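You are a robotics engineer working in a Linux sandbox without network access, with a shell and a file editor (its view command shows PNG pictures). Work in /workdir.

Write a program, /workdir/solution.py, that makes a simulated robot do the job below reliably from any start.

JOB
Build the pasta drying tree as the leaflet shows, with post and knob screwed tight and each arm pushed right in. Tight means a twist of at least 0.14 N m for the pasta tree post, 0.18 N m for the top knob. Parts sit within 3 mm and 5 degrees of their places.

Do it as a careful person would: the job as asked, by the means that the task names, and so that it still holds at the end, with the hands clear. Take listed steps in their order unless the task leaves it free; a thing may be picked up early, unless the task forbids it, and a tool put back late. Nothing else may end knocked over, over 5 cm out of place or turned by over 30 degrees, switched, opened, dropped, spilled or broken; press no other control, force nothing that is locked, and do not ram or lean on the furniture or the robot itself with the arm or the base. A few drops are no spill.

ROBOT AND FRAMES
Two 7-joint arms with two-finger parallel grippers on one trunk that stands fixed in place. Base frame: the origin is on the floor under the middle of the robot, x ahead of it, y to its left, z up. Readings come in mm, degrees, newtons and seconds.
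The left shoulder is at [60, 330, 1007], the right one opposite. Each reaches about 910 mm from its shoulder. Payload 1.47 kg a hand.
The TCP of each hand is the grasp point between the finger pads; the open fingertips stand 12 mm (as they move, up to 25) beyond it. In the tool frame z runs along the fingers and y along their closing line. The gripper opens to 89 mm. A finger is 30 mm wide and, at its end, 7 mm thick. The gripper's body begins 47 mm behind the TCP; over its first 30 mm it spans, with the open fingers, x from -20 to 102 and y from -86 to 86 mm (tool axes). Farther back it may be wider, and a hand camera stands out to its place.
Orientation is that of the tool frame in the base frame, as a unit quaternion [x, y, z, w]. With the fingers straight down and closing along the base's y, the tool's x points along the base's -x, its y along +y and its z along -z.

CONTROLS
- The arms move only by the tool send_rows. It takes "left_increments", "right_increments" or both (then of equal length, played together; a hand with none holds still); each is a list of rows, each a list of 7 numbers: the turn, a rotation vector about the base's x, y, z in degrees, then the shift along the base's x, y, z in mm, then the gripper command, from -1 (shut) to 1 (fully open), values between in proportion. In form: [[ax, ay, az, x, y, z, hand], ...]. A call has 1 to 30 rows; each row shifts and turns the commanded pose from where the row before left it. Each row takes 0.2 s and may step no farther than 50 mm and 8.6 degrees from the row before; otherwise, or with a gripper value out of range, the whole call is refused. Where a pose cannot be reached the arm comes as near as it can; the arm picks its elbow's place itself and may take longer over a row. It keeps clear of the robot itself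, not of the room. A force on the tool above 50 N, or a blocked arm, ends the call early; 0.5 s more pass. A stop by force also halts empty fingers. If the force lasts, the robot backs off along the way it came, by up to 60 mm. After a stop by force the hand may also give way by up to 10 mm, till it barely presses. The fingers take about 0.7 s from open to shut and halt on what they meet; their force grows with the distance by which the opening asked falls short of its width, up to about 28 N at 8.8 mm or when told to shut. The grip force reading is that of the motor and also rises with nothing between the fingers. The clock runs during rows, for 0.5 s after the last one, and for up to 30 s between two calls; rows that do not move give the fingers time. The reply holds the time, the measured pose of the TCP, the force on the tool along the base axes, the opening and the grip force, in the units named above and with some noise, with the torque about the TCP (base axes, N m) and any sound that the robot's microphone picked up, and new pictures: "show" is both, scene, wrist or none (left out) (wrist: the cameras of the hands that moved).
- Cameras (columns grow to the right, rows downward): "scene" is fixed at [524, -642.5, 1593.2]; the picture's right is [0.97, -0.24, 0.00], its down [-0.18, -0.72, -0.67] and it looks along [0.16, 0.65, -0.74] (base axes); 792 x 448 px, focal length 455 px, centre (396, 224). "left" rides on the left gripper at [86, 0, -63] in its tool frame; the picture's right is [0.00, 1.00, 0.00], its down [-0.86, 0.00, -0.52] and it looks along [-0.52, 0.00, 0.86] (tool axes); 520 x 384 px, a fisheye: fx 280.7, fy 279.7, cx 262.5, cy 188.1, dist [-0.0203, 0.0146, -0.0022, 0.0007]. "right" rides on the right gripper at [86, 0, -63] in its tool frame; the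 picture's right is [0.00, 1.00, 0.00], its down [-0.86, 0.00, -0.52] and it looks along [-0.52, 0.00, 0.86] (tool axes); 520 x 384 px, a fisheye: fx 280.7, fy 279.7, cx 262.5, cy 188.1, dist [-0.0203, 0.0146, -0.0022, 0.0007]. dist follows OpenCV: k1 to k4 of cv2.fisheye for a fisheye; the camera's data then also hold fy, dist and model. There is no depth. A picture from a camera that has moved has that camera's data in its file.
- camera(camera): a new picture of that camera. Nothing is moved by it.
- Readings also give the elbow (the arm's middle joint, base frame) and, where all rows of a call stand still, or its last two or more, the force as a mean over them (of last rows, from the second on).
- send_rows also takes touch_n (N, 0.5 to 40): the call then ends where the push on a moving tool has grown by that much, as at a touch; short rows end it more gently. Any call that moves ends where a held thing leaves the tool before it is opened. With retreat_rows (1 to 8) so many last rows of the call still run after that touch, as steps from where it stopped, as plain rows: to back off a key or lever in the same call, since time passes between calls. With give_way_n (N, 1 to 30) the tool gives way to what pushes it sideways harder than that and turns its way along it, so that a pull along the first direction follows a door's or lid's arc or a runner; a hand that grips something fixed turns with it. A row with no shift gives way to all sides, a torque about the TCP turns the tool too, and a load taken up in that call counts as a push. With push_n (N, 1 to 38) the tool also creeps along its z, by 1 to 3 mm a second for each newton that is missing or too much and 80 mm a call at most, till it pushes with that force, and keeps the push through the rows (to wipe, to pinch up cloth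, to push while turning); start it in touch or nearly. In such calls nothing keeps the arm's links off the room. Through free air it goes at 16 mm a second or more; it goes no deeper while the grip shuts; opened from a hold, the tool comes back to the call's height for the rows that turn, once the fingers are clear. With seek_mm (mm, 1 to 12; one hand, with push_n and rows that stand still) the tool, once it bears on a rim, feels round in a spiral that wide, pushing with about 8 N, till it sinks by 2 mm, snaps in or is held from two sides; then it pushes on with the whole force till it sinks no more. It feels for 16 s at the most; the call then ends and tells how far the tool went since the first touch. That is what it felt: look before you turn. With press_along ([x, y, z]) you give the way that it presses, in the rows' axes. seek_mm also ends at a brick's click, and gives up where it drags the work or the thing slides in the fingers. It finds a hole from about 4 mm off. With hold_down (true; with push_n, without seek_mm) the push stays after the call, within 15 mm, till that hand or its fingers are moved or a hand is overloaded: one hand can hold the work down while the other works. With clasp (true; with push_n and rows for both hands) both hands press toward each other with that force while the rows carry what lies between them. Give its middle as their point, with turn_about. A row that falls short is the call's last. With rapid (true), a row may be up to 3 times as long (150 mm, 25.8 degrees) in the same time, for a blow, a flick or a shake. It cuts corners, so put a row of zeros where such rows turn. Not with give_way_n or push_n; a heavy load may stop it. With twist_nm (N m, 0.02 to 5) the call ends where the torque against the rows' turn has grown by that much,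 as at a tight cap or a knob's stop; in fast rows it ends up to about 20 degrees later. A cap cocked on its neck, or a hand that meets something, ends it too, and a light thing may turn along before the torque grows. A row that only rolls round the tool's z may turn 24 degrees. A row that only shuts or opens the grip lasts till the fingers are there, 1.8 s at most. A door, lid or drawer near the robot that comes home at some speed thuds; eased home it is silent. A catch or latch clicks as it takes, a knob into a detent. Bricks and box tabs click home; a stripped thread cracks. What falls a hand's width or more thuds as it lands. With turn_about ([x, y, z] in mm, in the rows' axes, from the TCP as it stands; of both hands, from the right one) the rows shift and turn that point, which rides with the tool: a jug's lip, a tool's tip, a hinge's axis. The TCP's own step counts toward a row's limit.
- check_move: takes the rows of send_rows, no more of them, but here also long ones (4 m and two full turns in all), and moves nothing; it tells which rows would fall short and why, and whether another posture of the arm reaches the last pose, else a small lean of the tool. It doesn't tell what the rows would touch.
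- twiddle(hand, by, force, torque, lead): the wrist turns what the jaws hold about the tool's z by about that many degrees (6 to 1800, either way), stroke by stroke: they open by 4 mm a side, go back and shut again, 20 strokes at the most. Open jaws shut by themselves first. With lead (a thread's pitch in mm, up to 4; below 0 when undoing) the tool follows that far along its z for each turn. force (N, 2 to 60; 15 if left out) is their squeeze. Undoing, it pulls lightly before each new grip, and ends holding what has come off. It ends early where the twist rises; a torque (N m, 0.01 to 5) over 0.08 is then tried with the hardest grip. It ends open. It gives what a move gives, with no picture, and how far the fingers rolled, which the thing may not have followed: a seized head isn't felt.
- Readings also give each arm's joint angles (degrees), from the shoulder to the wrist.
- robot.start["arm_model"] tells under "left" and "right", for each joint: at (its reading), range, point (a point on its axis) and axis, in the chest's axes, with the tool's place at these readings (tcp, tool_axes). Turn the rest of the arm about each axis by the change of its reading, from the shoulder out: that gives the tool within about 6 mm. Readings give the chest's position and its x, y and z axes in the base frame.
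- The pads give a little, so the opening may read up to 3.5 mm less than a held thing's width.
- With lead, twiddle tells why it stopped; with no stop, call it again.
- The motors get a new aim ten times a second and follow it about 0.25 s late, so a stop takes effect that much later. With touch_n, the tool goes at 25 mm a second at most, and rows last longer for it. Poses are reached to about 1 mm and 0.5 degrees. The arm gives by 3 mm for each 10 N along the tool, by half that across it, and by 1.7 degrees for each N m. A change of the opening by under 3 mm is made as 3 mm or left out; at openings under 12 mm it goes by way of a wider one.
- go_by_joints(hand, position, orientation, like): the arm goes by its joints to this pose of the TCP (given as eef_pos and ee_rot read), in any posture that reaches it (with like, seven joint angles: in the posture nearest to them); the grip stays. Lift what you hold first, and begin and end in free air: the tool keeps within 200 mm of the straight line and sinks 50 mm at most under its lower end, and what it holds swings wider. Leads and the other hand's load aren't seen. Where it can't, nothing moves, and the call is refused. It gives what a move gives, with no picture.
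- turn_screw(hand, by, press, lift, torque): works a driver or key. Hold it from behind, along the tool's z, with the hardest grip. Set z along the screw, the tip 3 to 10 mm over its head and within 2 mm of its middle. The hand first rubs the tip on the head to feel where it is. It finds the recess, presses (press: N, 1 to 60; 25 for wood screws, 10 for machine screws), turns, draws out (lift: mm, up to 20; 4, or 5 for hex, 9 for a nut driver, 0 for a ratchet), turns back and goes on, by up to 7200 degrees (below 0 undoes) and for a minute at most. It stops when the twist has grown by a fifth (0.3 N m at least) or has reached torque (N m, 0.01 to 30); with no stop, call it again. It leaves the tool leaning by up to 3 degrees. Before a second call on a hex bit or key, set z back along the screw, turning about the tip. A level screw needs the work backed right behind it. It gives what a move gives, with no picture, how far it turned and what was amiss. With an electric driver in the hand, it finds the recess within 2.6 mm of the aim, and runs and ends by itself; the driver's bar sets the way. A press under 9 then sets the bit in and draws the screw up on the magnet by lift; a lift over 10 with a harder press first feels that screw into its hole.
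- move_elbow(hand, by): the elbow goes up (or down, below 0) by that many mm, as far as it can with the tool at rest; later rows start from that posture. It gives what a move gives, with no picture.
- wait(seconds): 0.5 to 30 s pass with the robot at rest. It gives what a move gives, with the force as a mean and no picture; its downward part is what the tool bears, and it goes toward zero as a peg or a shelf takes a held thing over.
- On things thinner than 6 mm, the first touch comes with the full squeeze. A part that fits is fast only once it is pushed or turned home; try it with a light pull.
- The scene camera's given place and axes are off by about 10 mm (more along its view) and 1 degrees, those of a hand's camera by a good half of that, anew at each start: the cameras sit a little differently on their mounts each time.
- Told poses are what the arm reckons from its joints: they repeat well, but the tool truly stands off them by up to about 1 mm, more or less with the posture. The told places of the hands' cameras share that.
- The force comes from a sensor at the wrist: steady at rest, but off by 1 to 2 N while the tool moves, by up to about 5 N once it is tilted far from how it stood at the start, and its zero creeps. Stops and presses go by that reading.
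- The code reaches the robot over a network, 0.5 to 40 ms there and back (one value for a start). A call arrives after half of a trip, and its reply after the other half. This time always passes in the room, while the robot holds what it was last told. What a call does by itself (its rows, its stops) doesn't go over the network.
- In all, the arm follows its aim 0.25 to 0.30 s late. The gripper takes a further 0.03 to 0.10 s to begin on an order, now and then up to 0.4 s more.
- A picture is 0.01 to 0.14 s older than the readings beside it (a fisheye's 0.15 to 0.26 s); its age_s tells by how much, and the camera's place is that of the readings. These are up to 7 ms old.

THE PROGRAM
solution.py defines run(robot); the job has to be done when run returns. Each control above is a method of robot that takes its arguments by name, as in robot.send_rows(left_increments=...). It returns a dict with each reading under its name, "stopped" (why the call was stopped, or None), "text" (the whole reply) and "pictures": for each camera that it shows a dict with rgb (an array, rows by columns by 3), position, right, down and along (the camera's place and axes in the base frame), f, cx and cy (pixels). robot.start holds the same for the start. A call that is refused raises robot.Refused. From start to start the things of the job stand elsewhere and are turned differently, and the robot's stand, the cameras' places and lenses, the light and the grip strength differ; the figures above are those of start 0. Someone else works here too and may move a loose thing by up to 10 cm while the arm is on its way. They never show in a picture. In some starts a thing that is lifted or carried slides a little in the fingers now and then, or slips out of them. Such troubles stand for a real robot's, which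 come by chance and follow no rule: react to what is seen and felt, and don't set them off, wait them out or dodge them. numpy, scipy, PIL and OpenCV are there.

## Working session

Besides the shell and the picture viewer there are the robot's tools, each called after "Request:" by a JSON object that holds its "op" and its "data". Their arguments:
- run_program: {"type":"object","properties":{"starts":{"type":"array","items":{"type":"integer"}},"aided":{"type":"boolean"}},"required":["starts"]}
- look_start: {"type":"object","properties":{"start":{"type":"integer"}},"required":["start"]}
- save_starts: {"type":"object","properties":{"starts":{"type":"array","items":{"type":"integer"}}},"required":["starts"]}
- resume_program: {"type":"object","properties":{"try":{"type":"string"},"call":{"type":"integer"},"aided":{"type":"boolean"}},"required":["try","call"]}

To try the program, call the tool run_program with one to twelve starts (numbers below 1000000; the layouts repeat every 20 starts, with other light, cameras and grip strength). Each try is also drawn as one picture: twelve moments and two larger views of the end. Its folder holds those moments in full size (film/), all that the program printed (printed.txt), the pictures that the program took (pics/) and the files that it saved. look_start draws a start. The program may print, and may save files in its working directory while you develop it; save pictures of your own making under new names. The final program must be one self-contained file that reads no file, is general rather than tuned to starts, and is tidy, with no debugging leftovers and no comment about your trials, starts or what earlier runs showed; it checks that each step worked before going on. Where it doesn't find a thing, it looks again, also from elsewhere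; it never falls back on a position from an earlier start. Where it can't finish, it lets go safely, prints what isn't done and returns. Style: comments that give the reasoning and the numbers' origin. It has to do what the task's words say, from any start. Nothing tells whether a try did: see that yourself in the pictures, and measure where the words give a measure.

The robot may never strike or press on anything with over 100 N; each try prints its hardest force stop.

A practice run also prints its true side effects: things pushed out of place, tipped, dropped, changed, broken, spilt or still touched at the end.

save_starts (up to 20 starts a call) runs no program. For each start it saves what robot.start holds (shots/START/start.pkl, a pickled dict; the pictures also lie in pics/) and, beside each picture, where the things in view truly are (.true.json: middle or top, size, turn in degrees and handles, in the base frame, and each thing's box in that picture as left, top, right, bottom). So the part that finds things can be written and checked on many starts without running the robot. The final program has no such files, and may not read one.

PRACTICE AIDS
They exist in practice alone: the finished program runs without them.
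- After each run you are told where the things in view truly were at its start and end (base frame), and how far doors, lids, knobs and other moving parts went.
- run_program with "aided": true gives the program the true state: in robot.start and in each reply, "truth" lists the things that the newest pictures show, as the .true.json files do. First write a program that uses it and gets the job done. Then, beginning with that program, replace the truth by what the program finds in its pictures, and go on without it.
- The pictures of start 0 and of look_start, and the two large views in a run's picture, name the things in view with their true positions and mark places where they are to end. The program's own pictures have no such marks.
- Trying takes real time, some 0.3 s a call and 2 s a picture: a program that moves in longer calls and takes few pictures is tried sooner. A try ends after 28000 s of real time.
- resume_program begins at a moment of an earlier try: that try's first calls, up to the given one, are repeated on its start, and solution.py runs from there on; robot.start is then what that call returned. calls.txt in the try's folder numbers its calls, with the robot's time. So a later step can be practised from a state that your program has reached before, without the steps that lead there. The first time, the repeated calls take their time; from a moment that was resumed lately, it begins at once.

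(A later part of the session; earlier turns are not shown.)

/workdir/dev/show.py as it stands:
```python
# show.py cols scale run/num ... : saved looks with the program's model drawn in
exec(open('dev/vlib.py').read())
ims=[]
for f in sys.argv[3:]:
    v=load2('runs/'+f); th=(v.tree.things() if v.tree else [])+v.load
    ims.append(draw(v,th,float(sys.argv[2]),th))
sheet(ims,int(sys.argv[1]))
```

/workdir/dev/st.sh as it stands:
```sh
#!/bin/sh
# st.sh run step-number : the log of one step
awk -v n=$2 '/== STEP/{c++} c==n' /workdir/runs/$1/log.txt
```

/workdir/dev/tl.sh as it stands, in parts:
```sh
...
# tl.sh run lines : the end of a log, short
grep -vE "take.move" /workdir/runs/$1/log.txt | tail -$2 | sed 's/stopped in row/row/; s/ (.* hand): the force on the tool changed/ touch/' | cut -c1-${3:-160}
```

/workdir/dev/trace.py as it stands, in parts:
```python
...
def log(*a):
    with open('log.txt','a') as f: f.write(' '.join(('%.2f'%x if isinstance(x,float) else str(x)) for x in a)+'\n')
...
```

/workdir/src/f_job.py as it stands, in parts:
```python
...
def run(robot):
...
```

Request:
{"op": "run_program", "data": {"starts": [1,5,6,8], "aided": true}}

```text
start 1: the program ran to its end; ended at 1569 s after 1146 calls; force stops 0; side effects: none; picture: runs/032_start1/film.png
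truly, at the start (base frame, mm): pasta tree foot middle [724.0, 62.0, 761.0], turned -99.0 degrees; six-sided hub middle [646.0, -181.0, 757.0], turned -90.0 degrees; long drying arm middle [744.0, 474.0, 761.0], turned -2.0 degrees; long drying arm middle [743.0, 439.0, 761.0], turned -2.0 degrees; long drying arm middle [741.0, 404.0, 761.0], turned -2.0 degrees; long drying arm middle [740.0, 369.0, 761.0], turned -2.0 degrees; long drying arm middle [739.0, 334.0, 761.0], turned -2.0 degrees; long drying arm middle [738.0, 299.0, 761.0], turned -2.0 degrees; square hub middle [746.0, -180.0, 757.0], turned -90.0 degrees; short drying arm middle [682.0, -276.0, 761.0], turned 0.0 degrees; short drying arm middle [682.0, -311.0, 761.0], turned 0.0 degrees; short drying arm middle [683.0, -346.0, 761.0], turned 0.0 degrees; short drying arm middle [683.0, -381.0, 761.0], turned 0.0 degrees; spacer sleeve middle [841.0, -179.0, 766.0], turned -90.0 degrees; pasta tree post middle [736.0, 253.0, 766.0], turned -92.0 degrees; top knob middle [842.0, -269.0, 761.0], turned -90.0 degrees
truly, at the end (base frame, mm): pasta tree foot middle [662.0, 35.0, 761.0], turned -93.0 degrees; six-sided hub middle [663.0, 36.0, 931.0], turned -69.0 degrees; long drying arm middle [744.0, 474.0, 761.0], turned -2.0 degrees; long drying arm middle [743.0, 439.0, 761.0], turned -2.0 degrees; long drying arm middle [741.0, 404.0, 761.0], turned -2.0 degrees; long drying arm middle [740.0, 369.0, 761.0], turned -2.0 degrees; long drying arm middle [702.0, -63.0, 929.0], turned -68.0 degrees; long drying arm middle [770.0, 23.0, 927.0], turned -6.0 degrees; square hub middle [663.0, 36.0, 1002.0], turned -95.0 degrees; short drying arm middle [682.0, -276.0, 761.0], turned 0.0 degrees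; short drying arm middle [682.0, -311.0, 761.0], turned 0.0 degrees; short drying arm middle [683.0, -346.0, 761.0], turned 0.0 degrees; short drying arm middle [683.0, -381.0, 761.0], turned 0.0 degrees; spacer sleeve middle [663.0, 36.0, 967.0], turned -77.0 degrees; pasta tree post middle [662.0, 35.0, 898.0], turned -102.0 degrees; top knob middle [662.0, 35.0, 1032.0], turned -81.0 degrees
Gave up: a long arm isn't seen to be right in. Not done: long arm 2, long arm 3, long arm 4, long arm 5, long arm 6, short arm 1, short arm 2, short arm 3, short arm 4

start 5: the program ran to its end; ended at 963 s after 724 calls; force stops 0; side effects: none; picture: runs/032_start5/film.png
truly, at the start (base frame, mm): pasta tree foot middle [648.0, 33.0, 761.0], turned -95.0 degrees; six-sided hub middle [586.0, -176.0, 757.0], turned -90.0 degrees; long drying arm middle [686.0, 462.0, 761.0], turned 1.0 degrees; long drying arm middle [686.0, 427.0, 761.0], turned 1.0 degrees; long drying arm middle [687.0, 392.0, 761.0], turned 1.0 degrees; long drying arm middle [687.0, 357.0, 761.0], turned 1.0 degrees; long drying arm middle [688.0, 322.0, 761.0], turned 1.0 degrees; long drying arm middle [689.0, 287.0, 761.0], turned 1.0 degrees; square hub middle [686.0, -175.0, 757.0], turned -90.0 degrees; short drying arm middle [622.0, -271.0, 761.0], turned 0.0 degrees; short drying arm middle [622.0, -306.0, 761.0], turned 0.0 degrees; short drying arm middle [622.0, -341.0, 761.0], turned 0.0 degrees; short drying arm middle [623.0, -376.0, 761.0], turned 0.0 degrees; spacer sleeve middle [781.0, -174.0, 766.0], turned -90.0 degrees; pasta tree post middle [689.0, 241.0, 766.0], turned -89.0 degrees; top knob middle [782.0, -264.0, 761.0], turned -90.0 degrees
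truly, at the end (base frame, mm): pasta tree foot middle [675.0, 47.0, 761.0], turned -128.0 degrees; six-sided hub middle [674.0, 47.0, 931.0], turned -99.0 degrees; long drying arm middle [686.0, 462.0, 761.0], turned 1.0 degrees; long drying arm middle [686.0, 427.0, 761.0], turned 1.0 degrees; long drying arm middle [687.0, 392.0, 761.0], turned 1.0 degrees; long drying arm middle [687.0, 357.0, 761.0], turned 1.0 degrees; long drying arm middle [688.0, 322.0, 761.0], turned 1.0 degrees; long drying arm middle [689.0, 287.0, 761.0], turned 1.0 degrees; square hub middle [675.0, 46.0, 1002.0], turned -130.0 degrees; short drying arm middle [622.0, -271.0, 761.0], turned 0.0 degrees; short drying arm middle [622.0, -306.0, 761.0], turned 0.0 degrees; short drying arm middle [622.0, -341.0, 761.0], turned 0.0 degrees; short drying arm middle [623.0, -376.0, 761.0], turned 0.0 degrees; spacer sleeve middle [675.0, 46.0, 967.0], turned -45.0 degrees; pasta tree post middle [675.0, 47.0, 898.0], turned -147.0 degrees; top knob middle [675.0, 47.0, 1032.0], turned -115.0 degrees
Gave up: a hole of the six-sided hub can't be reached. Not done: long arm 1, long arm 2, long arm 3, long arm 4, long arm 5, long arm 6, short arm 1, short arm 2, short arm 3, short arm 4

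start 6: the program ran to its end; ended at 1234 s after 922 calls; force stops 0; side effects: none; picture: runs/032_start6/film.png
truly, at the start (base frame, mm): pasta tree foot middle [733.0, -90.0, 761.0], turned -91.0 degrees; six-sided hub middle [652.0, -266.0, 757.0], turned -90.0 degrees; long drying arm middle [735.0, 389.0, 761.0], turned 2.0 degrees; long drying arm middle [736.0, 354.0, 761.0], turned 2.0 degrees; long drying arm middle [737.0, 319.0, 761.0], turned 2.0 degrees; long drying arm middle [739.0, 284.0, 761.0], turned 2.0 degrees; long drying arm middle [740.0, 249.0, 761.0], turned 2.0 degrees; long drying arm middle [741.0, 214.0, 761.0], turned 2.0 degrees; square hub middle [752.0, -265.0, 757.0], turned -90.0 degrees; short drying arm middle [687.0, -361.0, 761.0], turned 0.0 degrees; short drying arm middle [687.0, -396.0, 761.0], turned 0.0 degrees; short drying arm middle [687.0, -431.0, 761.0], turned 0.0 degrees; short drying arm middle [687.0, -466.0, 761.0], turned 0.0 degrees; spacer sleeve middle [847.0, -265.0, 766.0], turned -90.0 degrees; pasta tree post middle [742.0, 168.0, 766.0], turned -88.0 degrees; top knob middle [847.0, -355.0, 761.0], turned -90.0 degrees
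truly, at the end (base frame, mm): pasta tree foot middle [672.0, 14.0, 761.0], turned -106.0 degrees; six-sided hub middle [672.0, 15.0, 931.0], turned -73.0 degrees; long drying arm middle [735.0, 389.0, 761.0], turned 2.0 degrees; long drying arm middle [736.0, 354.0, 761.0], turned 2.0 degrees; long drying arm middle [737.0, 319.0, 761.0], turned 2.0 degrees; long drying arm middle [739.0, 284.0, 761.0], turned 2.0 degrees; long drying arm middle [740.0, 249.0, 761.0], turned 2.0 degrees; long drying arm middle [741.0, 214.0, 761.0], turned 2.0 degrees; square hub middle [672.0, 14.0, 1002.0], turned -103.0 degrees; short drying arm middle [687.0, -361.0, 761.0], turned 0.0 degrees; short drying arm middle [687.0, -396.0, 761.0], turned 0.0 degrees; short drying arm middle [687.0, -431.0, 761.0], turned 0.0 degrees; short drying arm middle [687.0, -466.0, 761.0], turned 0.0 degrees; spacer sleeve middle [672.0, 14.0, 967.0], turned -79.0 degrees; pasta tree post middle [672.0, 14.0, 898.0], turned -130.0 degrees; top knob middle [672.0, 14.0, 1032.0], turned -81.0 degrees
Gave up: a hole of the six-sided hub can't be reached. Not done: long arm 1, long arm 2, long arm 3, long arm 4, long arm 5, long arm 6, short arm 1, short arm 2, short arm 3, short arm 4

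start 8: the program ran to its end; ended at 1265 s after 965 calls; force stops 0; side effects: none; picture: runs/032_start8/film.png
truly, at the start (base frame, mm): pasta tree foot middle [641.0, 103.0, 761.0], turned 57.0 degrees; six-sided hub middle [586.0, -128.0, 757.0], turned -87.0 degrees; long drying arm middle [670.0, 540.0, 761.0], turned 3.0 degrees; long drying arm middle [672.0, 505.0, 761.0], turned 3.0 degrees; long drying arm middle [674.0, 470.0, 761.0], turned 3.0 degrees; long drying arm middle [676.0, 435.0, 761.0], turned 3.0 degrees; long drying arm middle [678.0, 400.0, 761.0], turned 3.0 degrees; long drying arm middle [680.0, 365.0, 761.0], turned 3.0 degrees; square hub middle [686.0, -124.0, 757.0], turned -87.0 degrees; short drying arm middle [625.0, -222.0, 761.0], turned 3.0 degrees; short drying arm middle [627.0, -257.0, 761.0], turned 3.0 degrees; short drying arm middle [629.0, -292.0, 761.0], turned 3.0 degrees; short drying arm middle [630.0, -327.0, 761.0], turned 3.0 degrees; spacer sleeve middle [781.0, -119.0, 766.0], turned -87.0 degrees; pasta tree post middle [683.0, 319.0, 766.0], turned -86.0 degrees; top knob middle [785.0, -209.0, 761.0], turned -87.0 degrees
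truly, at the end (base frame, mm): pasta tree foot middle [638.0, 49.0, 761.0], turned 61.0 degrees; six-sided hub middle [639.0, 49.0, 931.0], turned -61.0 degrees; long drying arm middle [670.0, 539.0, 761.0], turned 4.0 degrees; long drying arm middle [672.0, 504.0, 761.0], turned 3.0 degrees; long drying arm middle [674.0, 469.0, 761.0], turned 3.0 degrees; long drying arm middle [676.0, 434.0, 761.0], turned 3.0 degrees; long drying arm middle [690.0, -44.0, 928.0], turned -61.0 degrees; long drying arm middle [745.0, 50.0, 928.0], turned 1.0 degrees; square hub middle [638.0, 49.0, 1002.0], turned -90.0 degrees; short drying arm middle [625.0, -222.0, 761.0], turned 3.0 degrees; short drying arm middle [627.0, -257.0, 761.0], turned 3.0 degrees; short drying arm middle [629.0, -292.0, 761.0], turned 3.0 degrees; short drying arm middle [630.0, -327.0, 761.0], turned 3.0 degrees; spacer sleeve middle [638.0, 49.0, 967.0], turned -71.0 degrees; pasta tree post middle [638.0, 49.0, 898.0], turned -99.0 degrees; top knob middle [638.0, 49.0, 1032.0], turned -68.0 degrees
Gave up: a long arm isn't seen to be right in. Not done: long arm 2, long arm 3, long arm 4, long arm 5, long arm 6, short arm 1, short arm 2, short arm 3, short arm 4
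```

```bash
cd /workdir && cat > dev/ov.sh <<'E'
#!/bin/sh
# ov.sh run... : steps and setbacks, short
for r in "$@"; do echo "-- $r"; grep -E "STEP|SETBACK|END|Error" /workdir/runs/$r/log.txt | sed 's/== STEP //; s/ t [0-9.]*$//; s/ call /@/; s/SETBACK /!!/; s/six-sided hub/hex/; s/square hub/sq/; s/add_arm left hex/L/; s/add_arm right sq/S/; s/thread //' | tr '\n' ';' | cut -c1-1500; echo; done
E
chmod +x dev/ov.sh; dev/ov.sh 032_start1 032_start5 032_start6 032_start8; n=$(grep "== STEP" runs/032_start5/log.txt | grep -n "screw knob" | head -1 | cut -d: -f1); dev/st.sh 032_start5 $n | grep -E "TRUE|elbow" | cut -c1-170
```

```text
-- 032_start1
get_ready@0;set_post@41;screw post 4 0.20@75;bring_near@515;hex@539;spacer@574;sq@618;knob@648;!!the knob didn't go on;knob@691;screw knob 6 0.25@732;L@964;L@1007;!!a long arm isn't seen to be right in;L@1054;!!a long arm isn't seen to be right in;L@1072;!!a long arm isn't seen to be right in;L@1091;!!a long arm isn't seen to be right in;L@1110;!!a long arm isn't seen to be right in;L@1128;!!a long arm isn't seen to be right in;END cpu 21.82 calls 1146;

-- 032_start5
get_ready@0;set_post@39;screw post 4 0.20@75;bring_near@343;hex@343;spacer@375;sq@423;knob@466;screw knob 6 0.25@501;L@723;!!a hole of the hex can't be reached;L@724;!!a hole of the hex can't be reached;L@724;!!a hole of the hex can't be reached;L@724;!!a hole of the hex can't be reached;L@724;!!a hole of the hex can't be reached;L@724;!!a hole of the hex can't be reached;END cpu 17.98 calls 724;

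-- 032_start6
get_ready@0;set_post@41;screw post 4 0.20@76;bring_near@517;hex@536;spacer@569;sq@603;knob@639;screw knob 6 0.25@672;L@921;!!a hole of the hex can't be reached;L@922;!!a hole of the hex can't be reached;L@922;!!a hole of the hex can't be reached;L@922;!!a hole of the hex can't be reached;L@922;!!a hole of the hex can't be reached;L@922;!!a hole of the hex can't be reached;END cpu 15.42 calls 922;

-- 032_start8
get_ready@0;set_post@38;screw post 4 0.20@77;bring_near@296;hex@313;spacer@346;sq@382;knob@414;screw knob 6 0.25@447;L@666;!!a long arm didn't go in;L@752;L@801;!!a long arm isn't seen to be right in;L@873;!!a long arm isn't seen to be right in;L@890;!!a long arm isn't seen to be right in;L@908;!!a long arm isn't seen to be right in;L@927;!!a long arm isn't seen to be right in;L@946;!!a long arm isn't seen to be right in;END cpu 21.08 calls 965;

   TRUE foot [645  30 761] y-89 t0; six- [644  30 931] y-59 t0; squa [ 645   30 1002] y-90 t0; spac [645  30 967] y-4 t0; post [645  30 898] y-107 t0; top  [ 645   30 103
   elbow [  8.7  18.9  26.1  95.2 -14.   32.9   8.6] [  8.7  18.9  26.1  95.2 -14.   32.9   8.6] [-0.1  0.3  0. ] time: 674.1 left_eef_pos: [539.9, 420.2, 1084.5] left_ee
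   TRUE foot [645  31 761] y-89 t0; six- [645  31 931] y-60 t0; squa [ 645   31 1002] y-90 t0; spac [645  31 967] y-5 t0; post [645  31 898] y-108 t0; top  [ 645   31 103
   elbow [ 12.4  18.4  21.9  95.2 -12.4  32.9   7.7] [ 12.5  18.4  21.9  95.2 -12.4  32.9   7.8] [-0.1  0.4 -0.3] time: 720.7 left_eef_pos: [540.0, 420.2, 1084.5] left_ee
   TRUE foot [651  28 761] y-103 t0; six- [651  28 931] y-73 t0; squa [ 652   28 1002] y-103 t0; spac [652  28 967] y-18 t0; post [651  28 898] y-121 t0; top  [ 651   28 
   TRUE foot [656  33 761] y-108 t0; six- [656  33 931] y-79 t0; squa [ 657   33 1002] y-109 t0; spac [657  33 967] y-24 t0; post [656  33 898] y-126 t0; top  [ 657   33 
   TRUE foot [659  38 761] y-111 t0; six- [659  38 931] y-82 t0; squa [ 659   38 1002] y-112 t0; spac [659  38 967] y-27 t0; post [659  38 898] y-130 t0; top  [ 659   38 
   TRUE foot [665  43 761] y-117 t0; six- [665  43 931] y-88 t0; squa [ 666   43 1002] y-118 t0; spac [665  43 967] y-33 t0; post [665  43 898] y-135 t0; top  [ 665   43 
   TRUE foot [669  49 761] y-122 t0; six- [669  48 931] y-92 t0; squa [ 670   48 1002] y-123 t0; spac [670  48 967] y-38 t0; post [670  49 898] y-140 t0; top  [ 670   48 
   TRUE foot [675  47 761] y-128 t0; six- [674  47 931] y-98 t0; squa [ 675   46 1002] y-129 t0; spac [675  46 967] y-43 t0; post [675  47 898] y-146 t0; top  [ 675   47 
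   TRUE foot [675  47 761] y-128 t0; six- [674  47 931] y-99 t0; squa [ 675   46 1002] y-130 t0; spac [675  46 967] y-45 t0; post [675  47 898] y-147 t0; top  [ 675   47 
```

```bash
cd /workdir && n=$(grep "== STEP" runs/032_start5/log.txt | grep -n "screw knob" | head -1 | cut -d: -f1); dev/st.sh 032_start5 $n | sed 's/stopped in row/row/; s/ (.* hand)//' | cut -c1-125 | awk 'NR>=62 && NR<=112'
```

```text
   stroke.<genexpr> r t729 [ 651.5   27.8 1051.9] az51.6 F [-1.7 -1.   3.6] Tz0.10 g33.6 J 0 22 34 91 0 36 -23 
   stroke.<genexpr> r t731 [ 651.2   28.9 1051.7] az11.5 F [-0.9 -0.5  3.1] Tz0.08 g33.6 J 24 20 11 90 -27 40 38 
   stroke.<genexpr> r t732 [ 652.2   30.3 1051.6] az-28.2 F [-3.  -0.5  2.7] Tz0.05 g33.6 J 40 34 1 63 -35 72 78 
   stroke. r t733 [ 652.    30.1 1051.6] az-28.2 F [-0.6  1.3 -0.1] Tz0.05 g33.6 J 40 34 1 63 -35 71 78 
   stroke.open r t734 [ 653.2   28.3 1051.8] az-28.7 F [ 0.6 -0.8 -0.3] Tz0.03 g46.7 J 40 34 1 63 -35 72 78 
   screw.move r t738 [ 651.4   28.6 1051.5] az91.7 F [ 0.5 -0.4  0.1] Tz0.04 g46.7 J -5 41 45 65 3 66 -64 
   screw.move r t739 [ 651.7   27.4 1051.7] az91.6 F [ 0.3 -0.7  0. ] Tz0.02 g46.7 J -5 40 45 66 3 65 -65 
   screw.move r t740 [ 652.6   28.2 1051.2] az91.7 F [ 0.5 -0.2  0.3] Tz0.04 g46.7 J -5 41 45 64 3 66 -64 
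   stroke.shut_on r t741 [ 652.4   28.1 1051.3] az91.7 F [-0.4 -0.3  0.5] Tz0.05 g32.9 J -5 41 45 64 3 66 -64 
   stroke. r t742 [ 652.3   28.1 1051.3] az91.6 F [-0.5 -0.5  4. ] Tz0.07 g32.9 J -5 41 45 64 3 66 -64 
   stroke.<genexpr> r t743 [ 651.1   28.9 1051.2] az51.8 F [-2.2 -0.4  3.4] Tz0.13 g32.9 J 0 22 34 91 1 36 -24 
   stroke.<genexpr> r t745 [ 651.7   30.9 1051.4] az12.0 F [-2.1  2.5  3.3] Tz0.08 g32.4 J 24 20 11 90 -25 39 37 
   stroke.<genexpr> r t747 [ 654.1   30.8 1052.2] az-28.2 F [0.3 4.  4.1] Tz0.05 g32.4 J 40 34 0 64 -34 70 78 
   stroke. r t747 [ 654.8   30.5 1052.3] az-28.3 F [0.1 3.8 1.7] Tz0.03 g32.4 J 40 34 0 64 -34 70 78 
   stroke.open r t749 [ 654.    31.4 1051.7] az-28.2 F [ 0.6 -0.3 -0.6] Tz-0.01 g46.7 J 40 34 0 64 -35 70 78 
   screw.move r t753 [ 654.    24.4 1051.3] az91.5 F [ 0.3 -0.4  0.3] Tz0.02 g46.7 J -4 40 43 66 5 65 -66 
   screw.move r t754 [ 652.7   27.6 1051.5] az91.4 F [ 0.2 -0.7  0.1] Tz0.02 g46.7 J -3 40 42 65 5 66 -65 
   screw.move r t755 [ 651.    28.4 1050.5] az91.5 F [ 0.4 -0.3  0. ] Tz0.03 g46.7 J -4 40 43 66 5 65 -65 
   stroke.shut_on r t756 [ 653.1   27.1 1051.7] az91.1 F [3.3 0.1 0.9] Tz0.02 g33.6 J -4 40 43 66 5 65 -65 
   stroke. r t757 [ 653.1   27.4 1051.7] az91.0 F [ 4.  -0.2  4.6] Tz0.02 g33.6 J -4 40 42 65 5 65 -65 
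   stroke.<genexpr> r t759 [ 651.7   28.5 1050.8] az51.5 F [2.5 0.8 2.7] Tz0.13 g33.6 J 1 22 31 91 3 36 -25 
   stroke.<genexpr> r t761 [ 650.4   30.8 1051. ] az11.4 F [0.5 4.2 3.4] Tz0.11 g33.6 J 26 19 9 90 -25 38 38 
   stroke.<genexpr> r t762 [ 652.4   31.8 1051.9] az-28.5 F [0.2 5.  4. ] Tz0.01 g33.6 J 41 34 0 64 -33 70 78 
   stroke. r t763 [ 652.5   31.6 1052. ] az-28.5 F [0.6 4.3 1. ] Tz0.00 g33.6 J 41 34 0 64 -33 70 78 
   stroke.open r t765 [ 651.7   32.8 1050.9] az-28.6 F [ 0.5 -0.5 -0.6] Tz0.02 g46.5 J 41 34 -1 64 -34 70 78 
   screw.move r t767 [ 653.4   23.2 1050.9] az31.6 F [0.6 0.7 0.5] Tz0.05 g46.7 J 14 18 18 94 -10 32 5 
LOOK 053_screw t768 call 586
   TRUE foot [656  33 761] y-108 t0; six- [656  33 931] y-79 t0; squa [ 657   33 1002] y-109 t0; spac [657  33 967] y-24 t0; 
   locate True by [4.9 4.6] 0.0 err [ 0.9 -0.6] -9.8 s 0.60
   screw.move r t771 [ 657.1   32.5 1050.3] az91.5 F [ 0.5 -0.1  0. ] Tz0.04 g46.5 J -1 41 40 62 5 67 -65 
   screw.move r t772 [ 656.8   32.8 1050.6] az91.5 F [ 0.1 -0.6  0.3] Tz0.01 g46.5 J -1 41 40 62 6 67 -65 
   stroke.shut_on r t773 [ 656.7   32.8 1050.7] az91.5 F [-0.5 -0.6  0.5] Tz-0.01 g34.0 J -1 41 40 62 6 67 -65 
   stroke. r t773 [ 656.6   32.7 1050.7] az91.5 F [-0.5 -0.8  4. ] Tz0.01 g34.0 J -1 41 40 62 6 67 -65 
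   stroke.<genexpr> r t776 [ 656.3   32.6 1050.7] az51.6 F [ 0.  -0.4  4.5] Tz0.10 g34.0 J 4 23 28 89 4 37 -25 
   stroke.<genexpr> r t778 [ 656.3   33.1 1050.6] az11.7 F [-2.5 -1.2  3.6] Tz0.05 g34.0 J 28 21 6 89 -23 39 37 
   stroke.<genexpr> r t779 [ 656.7   34.4 1050.3] az-28.5 F [-2.7 -0.7  3.5] Tz0.04 g34.0 J 43 36 -4 61 -31 71 76 
   stroke. r t780 [ 656.8   34.4 1050.3] az-28.5 F [-2.4 -0.5  0.3] Tz0.04 g34.0 J 43 36 -4 61 -31 71 76 
   stroke.open r t781 [ 657.7   33.3 1050.5] az-28.5 F [ 0.8 -0.5 -0.3] Tz0.00 g46.7 J 43 36 -4 61 -31 71 76 
   screw.move r t785 [ 656.1   31.5 1051.1] az91.3 F [ 0.5 -0.4  0.3] Tz0.03 g46.7 J -1 40 38 63 8 66 -66 
   screw.move r t786 [ 656.7   32.5 1050.2] az91.8 F [ 0.3 -0.4  0.5] Tz0.03 g46.7 J 0 40 38 62 7 67 -66 
   stroke.shut_on r t787 [ 656.7   32.5 1050.4] az91.8 F [ 0.4 -0.4  0.4] Tz0.04 g32.9 J 0 40 38 62 7 67 -66 
   stroke. r t788 [ 656.6   32.5 1050.4] az91.8 F [ 0.2 -0.8  4.2] Tz0.08 g32.9 J 0 40 38 63 7 67 -67 
   stroke.<genexpr> r t789 [ 656.    32.8 1050.3] az51.9 F [-2.1 -1.2  4.6] Tz0.08 g32.9 J 6 23 27 89 4 37 -26 
   stroke.<genexpr> r t791 [ 655.6   34.5 1050.2] az12.1 F [-2.3 -0.6  3.7] Tz0.06 g32.9 J 30 21 4 89 -22 39 36 
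   stroke.<genexpr> r t792 [ 656.8   37.2 1050. ] az-27.9 F [-1.3  2.7  3.3] Tz0.03 g32.9 J 44 36 -5 61 -30 70 76 
   stroke. r t793 [ 657.1   37.  1050.1] az-28.0 F [-1.9  2.   0.5] Tz0.04 g32.9 J 44 36 -5 61 -30 70 75 
   stroke.open r t794 [ 658.8   33.4 1050.1] az-28.0 F [ 0.5 -0.6 -0.4] Tz0.02 g46.7 J 44 36 -6 62 -30 70 75 
   screw.move r t798 [ 658.3   31.4 1049.2] az91.5 F [ 0.3 -0.2  0.1] Tz0.03 g46.7 J 0 40 37 62 8 67 -67 
   screw.move r t799 [ 656.3   32.6 1051. ] az91.4 F [ 0.1 -0.2  0.4] Tz0.01 g46.7 J 0 40 37 62 8 67 -66 
   screw.move r t800 [ 657.3   33.3 1049.8] az91.5 F [ 0.2 -0.5  0.1] Tz0.02 g46.7 J 0 40 37 62 8 67 -67 
   stroke.shut_on r t801 [ 657.9   32.9 1049.9] az91.4 F [2.7 0.2 0.4] Tz-0.01 g33.1 J 0 40 37 62 8 67 -67 
```

```bash
cd /workdir && grep -E "ARM tip|STEP add" runs/032_start1/log.txt | cut -c1-60 | tr '\n' ';'; echo; grep -E "ARM tip|STEP add" runs/032_start8/log.txt | cut -c1-60| tr '\n' ';'; echo; dev/st.sh 032_start8 11 | sed 's/stopped in row/row/; s/ (.* hand)//' | grep -vE "take|survey|find|refit" | cut -c1-150 | head -48
```

```text
== STEP add_arm left six-sided hub call 964 t 1329.90;   ARM tip 10.63 true 12.79;== STEP add_arm left six-sided hub call 1007 t 1383.50;   ARM tip 17.33 true 13.46;== STEP add_arm left six-sided hub call 1054 t 1444.40;   ARM tip 19.35 true 13.46;   ARM tip 15.97 true 11.23;== STEP add_arm left six-sided hub call 1072 t 1469.20;   ARM tip 16.61 true 11.23;   ARM tip 16.22 true 10.85;== STEP add_arm left six-sided hub call 1091 t 1494.90;   ARM tip 16.61 true 10.85;   ARM tip 16.18 true 10.85;== STEP add_arm left six-sided hub call 1110 t 1519.90;   ARM tip 17.29 true 10.85;   ARM tip 16.66 true 11.23;== STEP add_arm left six-sided hub call 1128 t 1544.70;   ARM tip 16.59 true 11.23;   ARM tip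 16.22 true 11.40;
== STEP add_arm left six-sided hub call 666 t 871.00;== STEP add_arm left six-sided hub call 752 t 981.40;   ARM tip None true 222.66;   ARM tip 9.70 true 11.00;== STEP add_arm left six-sided hub call 801 t 1042.70;   ARM tip 15.66 true 11.55;== STEP add_arm left six-sided hub call 873 t 1133.90;   ARM tip 14.80 true 11.55;   ARM tip 17.49 true 11.55;== STEP add_arm left six-sided hub call 890 t 1161.20;   ARM tip 17.35 true 11.55;   ARM tip 16.68 true 11.55;== STEP add_arm left six-sided hub call 908 t 1187.00;   ARM tip 17.35 true 11.55;   ARM tip 16.52 true 11.55;== STEP add_arm left six-sided hub call 927 t 1212.70;   ARM tip 16.19 true 11.55;   ARM tip 16.00 true 11.55;== STEP add_arm left six-sided hub call 946 t 1238.50;   ARM tip 16.87 true 11.55;   ARM tip 15.79 true 11.07;
== STEP add_arm left six-sided hub call 752 t 981.40
   come_down.move l t984 [675.3 187.4 976.7] az1.2 F [0.1 0.  0. ] Tz-0.01 g59.5 J 2 20 -6 111 95 62 -47 
LOOK 062_sight_arm t986 call 756
   TRUE foot [639  49 761] y61 t0; six- [640  49 931] y-60 t0; squa [ 639   50 1002] y-90 t0; spac [639  50 967] y-71 t0; post [639  49 898] y-99 t0; 
   locate True by [0.3 1. ] -2.5 err [1.7 1.7] -0.1 s 0.77
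   ARM tip None true 222.66
   rise.move l t988 [ 675.1  187.5 1084.9] az1.4 F [ 0.3 -0.1 -0.2] Tz-0.04 g59.5 J 3 11 -6 107 88 61 -32 
   pick.move l t1006 [680.7 364.  999.8] az3.6 F [-0.7 -0.4 -0.3] Tz0.02 g9.6 J 1 13 -4 102 1 42 0 
   rise.move l t1007 [ 681.   363.8 1084.8] az3.5 F [-0.4  0.1 -0.7] Tz-0.01 g9.6 J 1 11 -4 91 0 55 0 
   come_down.move l t1011 [615.9 188.  975.6] az-0.4 F [ 0.6 -0.1 -0.8] Tz-0.06 g9.6 J -5 12 0 123 93 63 -50 
LOOK 066_add_arm t1012 call 776
   held-true [ 0.8  1.6 -0.1] ztop [966.0, 978.0] tilt 83 yaw 0.00
   TRUE foot [639  49 761] y61 t0; six- [640  49 931] y-60 t0; L r126.3 z972 y0; squa [ 639   50 1002] y-90 t0; spac [639  50 967] y-71 t0; post [639 
   hold long arm d [-2.5 -1.9 -0.6] pitch 3.5 s 0.84 prior 0.66
   locate True by [-0.1 -0.3] 1.5 err [1.6 1.4] 1.3 s 0.77
   add_arm.move l t1014 [777.9  65.9 934.3] az1.1 F [ 0.5  0.2 -0.8] Tz-0.06 g9.6 J 5 44 5 81 95 48 -41 
   enter.move l t1016 [767.3  66.4 936.7] az1.6 F [ 0.3  0.3 -1. ] Tz-0.07 g9.6 J 5 42 5 84 95 48 -42 
   enter.move l t1017 [767.1  66.3 936.4] az1.1 F [ 0.3 -0.1 -0.9] Tz-0.04 g9.6 J 5 42 5 84 96 48 -42 
   push.feel l t1018 [761.3  66.2 936.5] az0.8 F [ 0.6 -0.1 -1.2] Tz-0.04 g9.6 J 5 41 6 86 97 48 -43 STOP row 6: the force on the tool changed 
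   enter.shift l t1019 [767.7  66.7 936.9] az1.1 F [ 0.2  0.  -0.7] Tz-0.02 g9.6 J 5 42 5 84 96 48 -42 
   enter.move l t1020 [766.7  66.4 937.5] az1.1 F [ 0.2  0.2 -0.9] Tz-0.03 g9.6 J 5 42 5 84 96 48 -42 
   enter.move l t1021 [767.7  67.  937.6] az1.1 F [ 0.1 -0.1 -0.8] Tz0.00 g9.6 J 5 42 5 84 96 48 -42 
   enter.move l t1022 [767.4  66.3 938.5] az1.3 F [ 0.5  0.2 -0.8] Tz-0.07 g9.6 J 5 41 5 84 95 48 -42 
   push.feel l t1024 [763.2  66.3 938.4] az1.4 F [ 1.1 -0.3 -1. ] Tz0.00 g9.6 J 5 41 5 85 96 48 -42 STOP row 6: the force on the tool changed 
   enter.shift l t1025 [766.6  66.2 938.5] az1.3 F [ 0.5  0.  -0.9] Tz-0.05 g9.6 J 5 41 5 84 95 48 -42 
   enter.move l t1026 [767.7  66.5 935. ] az1.5 F [ 0.4 -0.1 -0.8] Tz-0.05 g9.6 J 5 42 6 84 96 47 -43 
   enter.move l t1027 [766.7  66.1 935. ] az2.8 F [ 0.1 -0.1 -0.6] Tz-0.01 g9.6 J 5 42 6 84 96 48 -42 
   enter.move l t1027 [767.8  66.6 936.3] az1.1 F [ 0.3 -0.1 -0.8] Tz-0.03 g9.6 J 5 42 6 84 96 48 -42 
   push.feel l t1029 [761.6  66.9 935.6] az1.1 F [ 0.5 -0.4 -0.5] Tz-0.01 g9.6 J 5 41 6 86 96 48 -43 STOP row 6: the force on the tool changed 
   enter.shift l t1030 [767.   66.8 935.6] az1.1 F [ 0.1  0.2 -0.9] Tz-0.04 g9.6 J 5 42 6 84 96 48 -42 
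   enter.move l t1031 [767.4  65.7 936.7] az1.7 F [ 0.5  0.4 -0.7] Tz-0.09 g9.6 J 5 42 5 84 95 48 -42 
   enter.move l t1032 [767.7  65.1 937.6] az1.1 F [ 0.2  0.3 -1. ] Tz-0.04 g9.6 J 5 42 6 84 96 48 -42 
   enter.move l t1033 [766.8  64.7 936.6] az0.8 F [ 0.2  0.1 -0.7] Tz-0.03 g9.6 J 5 42 6 84 96 48 -42 
   push.feel l t1037 [746.   65.2 936. ] az0.6 F [ 1.5  0.  -1.6] Tz-0.07 g9.6 J 4 38 7 90 98 48 -46 STOP row 16: the force on the tool changed
   add_arm.open l t1038 [745.9  64.9 936.4] az0.6 F [ 0.3  0.  -0.7] Tz-0.03 g29.6 J 4 38 7 90 98 48 -46 
   add_arm.move l t1039 [745.8 103.5 947.5] az0.8 F [ 0.3 -0.2 -0.7] Tz-0.04 g29.6 J 1 36 5 92 95 51 -44 
   add_arm.move l t1041 [677.5 188.6 975.8] az2.1 F [ 0.2  0.2 -0.6] Tz-0.04 g59.5 J -6 21 2 110 92 60 -46 
LOOK 067_sight_arm t1042 call 801
   TRUE foot [639  49 761] y61 t0; six- [640  49 931] y-60 t0; L r107.0 z928 y1; squa [ 639   50 1002] y-90 t0; spac [639  50 967] y-71 t0; post [639 
   locate True by [-0.   0.4] -1.6 err [1.5 1.8] -0.3 s 0.75
   ARM tip 9.70 true 11.00
```

```bash
cd /workdir && ls runs/032_start8/*.pkl | sed 's/.*\///; s/.pkl//' | tail -32 | tr '\n' ' '; echo; grep -E "TRUE|STEP" runs/032_start1/log.txt | sed -n '/STEP thread square/,/STEP add_arm/p' | sed 's/\[[^]]*\]//g; s/ t0//g' | cut -c1-110 | uniq | head -24
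```

```text
051_screw 052_screw 053_screw 054_screw 055_screw 056_inspect 057_inspect 058_survey 059_take 060_take 061_add_arm 062_sight_arm 063_survey 064_take 065_take 066_add_arm 067_sight_arm 068_survey 069_take 070_take 071_add_arm 072_sight_arm 073_sight_arm 074_sight_arm 075_sight_arm 076_sight_arm 077_sight_arm 078_sight_arm 079_sight_arm 080_sight_arm 081_sight_arm 082_sight_arm 
== STEP thread square hub call 618 t 859.30
   TRUE foot  y-92; six-  y-61; squa  y-90; spac  y-73; post  y-94;
== STEP thread knob call 648 t 897.20
   TRUE foot  y-92; six-  y-61; squa  y-90; spac  y-73; post  y-94; top   y-63;
== STEP thread knob call 691 t 965.30
   TRUE foot  y-93; six-  y-61; squa  y-87; spac  y-69; post  y-95;
   TRUE foot  y-93; six-  y-61; squa  y-87; spac  y-69; post  y-95; top   y-63;
   TRUE foot  y-93; six-  y-61; squa  y-87; spac  y-69; post  y-95; top   y-64;
== STEP screw knob 6 0.25 call 732 t 1017.10
   TRUE foot  y-93; six-  y-61; squa  y-87; spac  y-69; post  y-95; top   y-64;
   TRUE foot  y-93; six-  y-61; squa  y-87; spac  y-69; post  y-95; top   y177;
   TRUE foot  y-93; six-  y-61; squa  y-87; spac  y-69; post  y-95; top   y178;
   TRUE foot  y-93; six-  y-61; squa  y-87; spac  y-69; post  y-95; top   y179;
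   TRUE foot  y-93; six-  y-61; squa  y-87; spac  y-70; post  y-95; top   y179;
   TRUE foot  y-92; six-  y-61; squa  y-87; spac  y-69; post  y-95; top   y-60;
   TRUE foot  y-92; six-  y-69; squa  y-95; spac  y-77; post  y-102; top   y-81;
== STEP add_arm left six-sided hub call 964 t 1329.90
```

```bash
cd /workdir && python dev/show.py 2 1.5 032_start8/066 032_start8/067 032_start8/071 032_start8/072; dev/st.sh 032_start1 8 | sed 's/stopped in row/row/; s/ (.* hand)//; s/ J .* STOP.*/ STOP/; s/ J .*//' | grep -vE "take|survey|find|refit" | cut -c1-170 | head -42
```

```text
== STEP thread knob call 648 t 897.20
   park.move r t899 [ 540.3 -419.6 1084.7] az-0.1 F [-2.5  0.6  0.5] Tz-0.05 g74.5
   pick.move r t920 [ 816.4 -272.2 1000.1] az4.6 F [-2.2  0.   0.4] Tz-0.01 g33.6
   rise.move r t922 [ 781.3 -275.2 1089.5] az4.5 F [-2.1  0.1 -0.1] Tz-0.01 g33.6
   thread.move r t924 [ 605.7    2.6 1080.6] az31.1 F [-2.6  0.   0.9] Tz-0.13 g33.6
LOOK 062_thread t925 call 670
   held-true [-1.2 -0.5  0.3] ztop [1048.0, 1082.0] tilt 0 yaw -63.00
   TRUE foot [664  40 761] y-92 t0; six- [665  40 931] y-61 t0; squa [ 664   39 1002] y-90 t0; spac [664  39 967] y-73 t0; post [664  40 898] y-94 t0; top  [ 606    3 106
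   hold knob d [2.  1.2 4.1] pitch 0.0 s 0.88 prior 0.42
   locate True by [-0.1 -0.2] 0.0 err [ 0.6 -1.5] -0.5 s 0.84
   thread.move r t927 [ 663.5   37.9 1065.7] az31.5 F [-2.9  0.2  1.1] Tz-0.15 g33.6
   thread.move r t928 [ 663.3   37.8 1066.7] az31.4 F [-3.1  0.2  1. ] Tz-0.15 g33.6
   thread.move r t929 [ 663.3   37.8 1065.3] az31.3 F [-3.   0.2  1.2] Tz-0.14 g33.6
   lower.feel r t930 [ 663.5   38.2 1058.4] az31.3 F [-2.2  1.1  2.9] Tz-0.14 g33.6
   lower.feel r t931 [ 663.7   39.1 1052.9] az31.5 F [-0.9  1.9  2.2] Tz-0.14 g33.6 STOP
   lower.stir r t934 [ 663.7   39.  1052.9] az31.5 F [-1.4  2.3  4.2] Tz-0.12 g33.6
   lower.feel r t935 [ 663.7   39.  1052.9] az31.5 F [-1.8  1.2  2.3] Tz-0.12 g33.6 STOP
   lower.stir r t938 [ 663.6   39.  1052.9] az31.5 F [-1.4  2.3  4.3] Tz-0.13 g33.6
   lower.feel r t939 [ 663.7   39.1 1052.9] az31.5 F [-2.1  1.   2.1] Tz-0.10 g33.6 STOP
   lower.stir r t941 [ 663.5   39.  1052.9] az31.5 F [-1.7  2.3  4.2] Tz-0.12 g33.6
   lower.feel r t943 [ 663.5   39.  1053. ] az31.5 F [-1.3  2.6  2.1] Tz-0.14 g33.6 STOP
SETBACK the knob didn't go on
   rise.move r t945 [ 663.1   37.6 1081.9] az31.4 F [-2.9  0.1  1.1] Tz-0.12 g33.6
   park.move r t948 [ 540.1 -418.8 1088.7] az0.2 F [-2.7 -0.3  0.1] Tz0.02 g33.6
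   put_back.move r t953 [ 842.6 -269.6  830.8] az4.4 F [-2.7 -0.1  0.5] Tz-0.01 g33.6
   put_back.move r t954 [ 842.7 -269.6  830.9] az4.4 F [-2.6 -0.1  0.5] Tz-0.01 g33.6
   put_back.move r t955 [ 841.2 -270.4  831.7] az4.4 F [-2.9 -0.3  0.4] Tz0.01 g33.6
   put_back.feel r t958 [ 841.5 -270.4  776.3] az4.4 F [-3.5 -0.1  3.5] Tz-0.02 g33.6
   put_back.open r t959 [ 841.7 -270.5  774.1] az4.4 F [-2.7 -0.1  0.8] Tz0.00 g46.8
   put_back.shift r t960 [ 841.  -270.3  826.9] az4.4 F [-2.7  0.4 -0.2] Tz-0.04 g46.8
   rise.move r t962 [ 841.1 -269.9 1086.4] az4.5 F [-2.7  0.   0.7] Tz-0.02 g46.8
   park.move r t965 [ 539.2 -420.1 1085. ] az-0.1 F [-2.2  0.   0.8] Tz-0.01 g46.8
```

View /workdir/v/a.png

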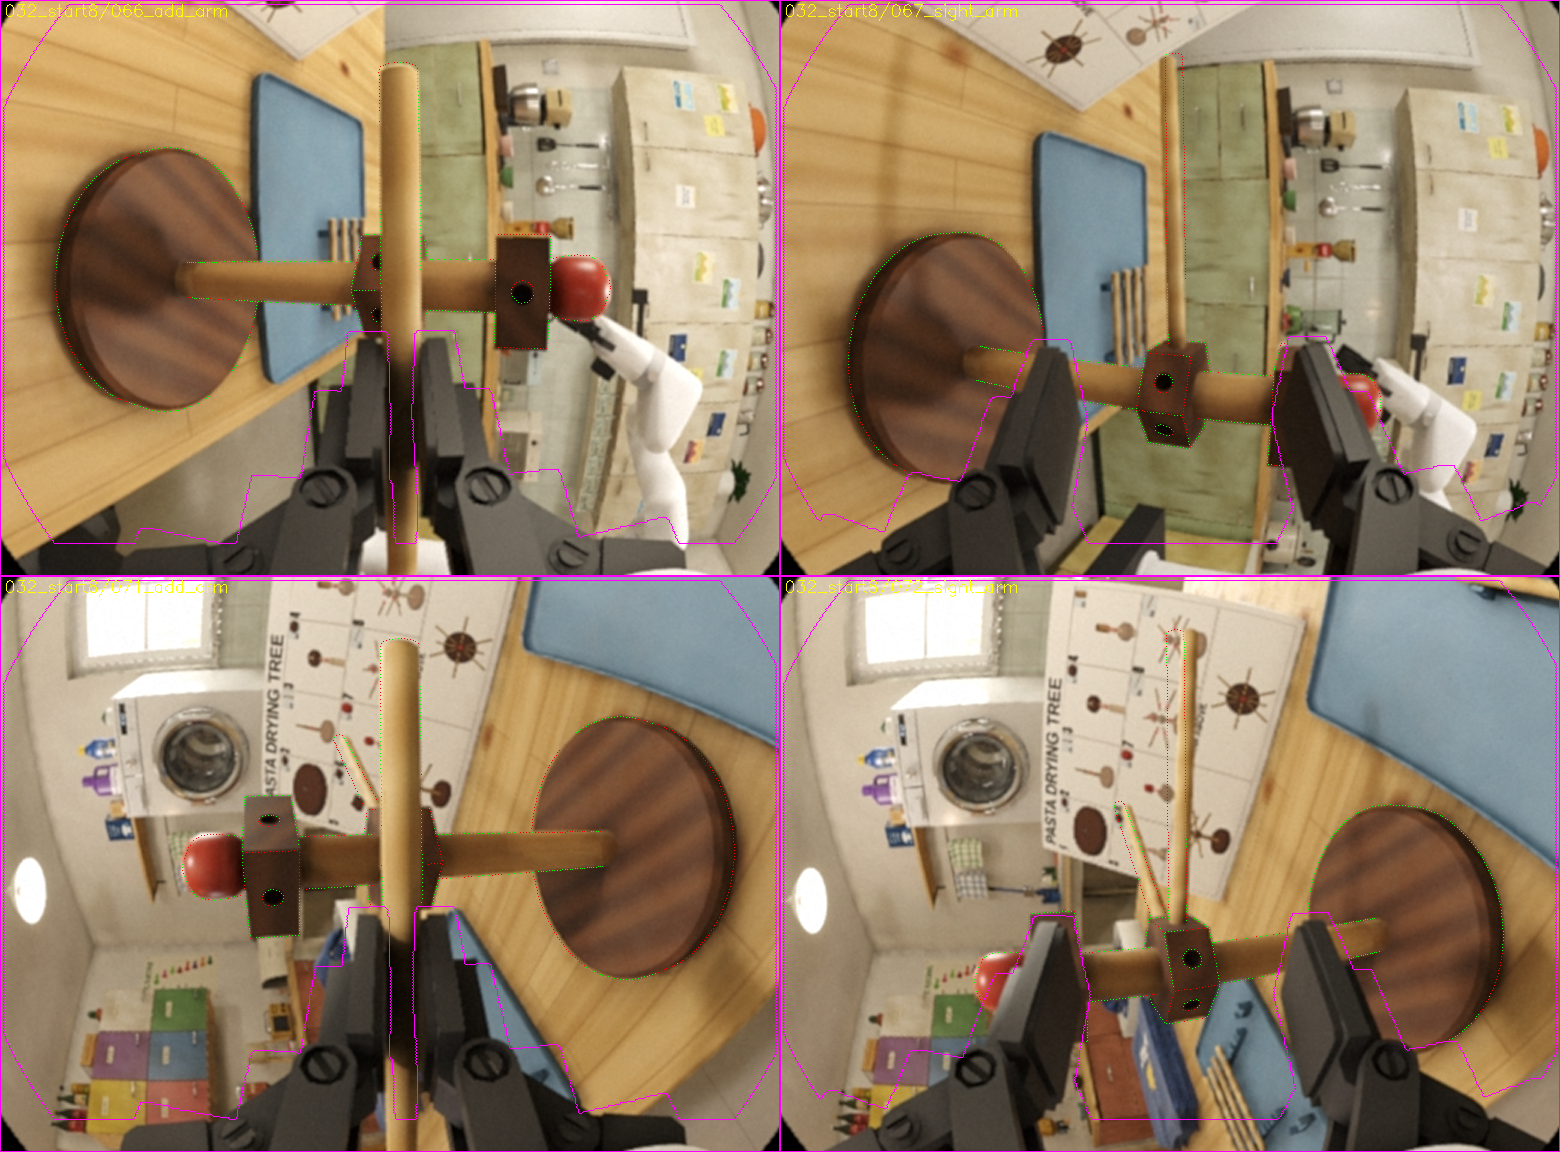

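```bash
cd /workdir && for n in 11 12 13; do dev/st.sh 032_start1 $n | sed 's/stopped in row/row/; s/ (.* hand)//; s/ J .* STOP.*/ STOP/; s/ J .*//; s/foot.*t0; six-/six/; s/squa.*//' | grep -vE "take|survey|find|refit|enter.move|rise|park|pick|come_down|LOOK|posture" | cut -c1-130 | head -30; done
```

```text
== STEP add_arm left six-sided hub call 964 t 1329.90
   held-true [0.4 1.1 0.5] ztop [965.0, 977.0] tilt 82 yaw -6.00
   TRUE six [663  36 931] y-69 t0; L r124.7 z971 y-6; 
   hold long arm d [2.8 0.6 0.3] pitch -5.4 s 0.54 prior 0.33
   locate True by [-0.1  0.5] -0.3 err [ 0.1 -0.4] 2.8 s 0.81
   add_arm.move l t1360 [801.1  32.9 934.7] az-6.1 F [-1.1 -0.5 -1.4] Tz0.16 g9.5
   push.feel l t1365 [785.   35.  936.8] az-6.6 F [-0.8 -0.6 -1.6] Tz0.14 g9.5 STOP
   enter.shift l t1366 [790.1  34.6 935.5] az-5.4 F [-0.9 -1.  -1.7] Tz0.16 g9.5
   push.feel l t1370 [786.3  34.9 937.9] az-6.1 F [-0.6 -1.  -1.7] Tz0.19 g9.5 STOP
   enter.shift l t1370 [789.8  34.4 938.5] az-6.1 F [-1.3 -0.8 -1.4] Tz0.21 g9.5
   push.feel l t1377 [772.7  36.8 935.4] az-6.3 F [-0.8 -1.2 -1.3] Tz0.20 g9.5 STOP
   push.feel l t1378 [772.6  36.9 935.4] az-6.1 F [-1.  -0.7 -1.4] Tz0.17 g9.5 STOP
   push.feel l t1379 [771.6  36.9 935.5] az-6.1 F [-0.7 -0.7 -1.2] Tz0.14 g9.5 STOP
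   add_arm.open l t1380 [771.6  36.9 935.5] az-6.1 F [-1.1 -0.7 -1.3] Tz0.18 g29.7
   add_arm.move l t1381 [774.   74.5 947. ] az-5.9 F [-1.1 -0.7 -1.2] Tz0.17 g29.7
   add_arm.move l t1382 [718.3 167.1 975.6] az-6.1 F [-1.4 -0.7 -1.5] Tz0.20 g59.6
   TRUE six [663  36 931] y-68 t0; L r107.8 z928 y-7; 
   locate True by [-0.7  0.4] -2.2 err [-0.6 -0. ] -0.5 s 0.82
   ARM tip 10.63 true 12.79
== STEP add_arm left six-sided hub call 1007 t 1383.50
   held-true [0.6 0.2 0.5] ztop [981.0, 996.0] tilt 53 yaw -69.00
   TRUE six [663  36 931] y-68 t0; L r120.7 z988 y-69; L r107.8 z928 y-7; 
   hold long arm d [-3.4 -5.5  2.6] pitch -8.2 s 0.91 prior 0.73
   locate True by [ 0.8 -0.3] 3.0 err [ 0.2 -0.3] 2.5 s 0.76
   add_arm.move l t1417 [709.3 -94.5 936.2] az-66.0 F [-0.7  1.5  0.1] Tz-0.20 g9.5
   push.feel l t1421 [702.5 -79.3 938.2] az-64.7 F [-1.3  1.3  0. ] Tz-0.15 g9.5 STOP
   enter.shift l t1421 [705.6 -84.2 938.4] az-64.9 F [-0.8  1.5  0.3] Tz-0.21 g9.5
   push.feel l t1426 [701.1 -80.  938.6] az-65.2 F [-0.3  0.9 -0.4] Tz-0.20 g9.5 STOP
   enter.shift l t1427 [704.4 -84.7 938.8] az-65.5 F [-0.9  1.4  0.5] Tz-0.19 g9.5
   push.feel l t1433 [696.7 -68.7 937.1] az-65.7 F [-0.7  0.9  0.1] Tz-0.28 g9.5 STOP
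   push.feel l t1434 [696.6 -68.2 937.2] az-65.7 F [-0.9  1.1  0. ] Tz-0.30 g9.5 STOP
   push.feel l t1435 [696.4 -68.  937.3] az-65.7 F [-0.9  1.1 -0.1] Tz-0.30 g9.5 STOP
   add_arm.open l t1436 [696.8 -67.8 936.3] az-65.6 F [-0.7  1.1  0.3] Tz-0.15 g29.7
   add_arm.move l t1437 [664.4 -80.8 955.1] az-65.6 F [-0.6  1.2  0.4] Tz-0.17 g29.7
   add_arm.move l t1439 [562.5 -54.4 993.9] az-65.0 F [-1.1  1.3  0.1] Tz-0.19 g59.6
   TRUE six [664  36 931] y-68 t0; L r108.9 z928 y-67; L r108.7 z927 y-6; 
   locate True by [ 0. -0.] -2.4 err [ 0.2 -0.4] 0.1 s 0.72
   ARM tip 17.33 true 13.46
SETBACK a long arm isn't seen to be right in
== STEP add_arm left six-sided hub call 1054 t 1444.40
   TRUE six [664  36 931] y-68 t0; L r108.9 z928 y-67; L r108.7 z927 y-6; 
   locate True by [-0.1 -0.2] -0.1 err [ 0.2 -0.6] 0.1 s 0.74
   ARM tip 19.35 true 13.46
   regrip.move l t1451 [661.1 -88.8 950.8] az-68.0 F [-0.9  1.2  0.1] Tz-0.16 g29.7
   regrip.move l t1452 [661.8 -89.  952.9] az-67.2 F [-0.9  1.2  0.4] Tz-0.16 g29.7
   regrip.move l t1453 [660.8 -88.6 951.9] az-68.7 F [-0.8  1.2  0.1] Tz-0.16 g29.7
   regrip.feel l t1455 [694.7 -74.9 934. ] az-68.7 F [-1.   1.   0.5] Tz-0.14 g29.7
   regrip.shut_on l t1456 [695.3 -74.6 934.8] az-69.6 F [0.1 1.5 2.7] Tz-0.27 g10.1
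   push.feel l t1458 [694.4 -74.3 935.2] az-70.1 F [-0.5  2.   1.6] Tz-0.25 g10.1 STOP
   push.feel l t1459 [694.6 -73.9 935.3] az-69.8 F [-0.3  1.5  1.4] Tz-0.23 g10.1 STOP
   push.feel l t1460 [694.4 -72.4 935.4] az-69.2 F [-1.5  3.3  3.1] Tz-0.32 g10.1 STOP
   add_arm.open l t1461 [694.1 -73.6 933.6] az-68.5 F [-0.8  1.5  0.2] Tz-0.19 g29.7
   add_arm.move l t1462 [658.3 -80.7 954.2] az-68.1 F [-0.8  1.7  0.3] Tz-0.22 g29.7
   add_arm.move l t1463 [558.1 -50.  992.4] az-67.4 F [-1.1  1.4  0.6] Tz-0.18 g59.6
   TRUE six [663  36 931] y-68 t0; L r106.2 z929 y-67; L r107.7 z927 y-6; 
   locate True by [ 0.2 -0. ] -0.4 err [ 0.4 -0.6] -0.4 s 0.72
   ARM tip 15.97 true 11.23
SETBACK a long arm isn't seen to be right in
```

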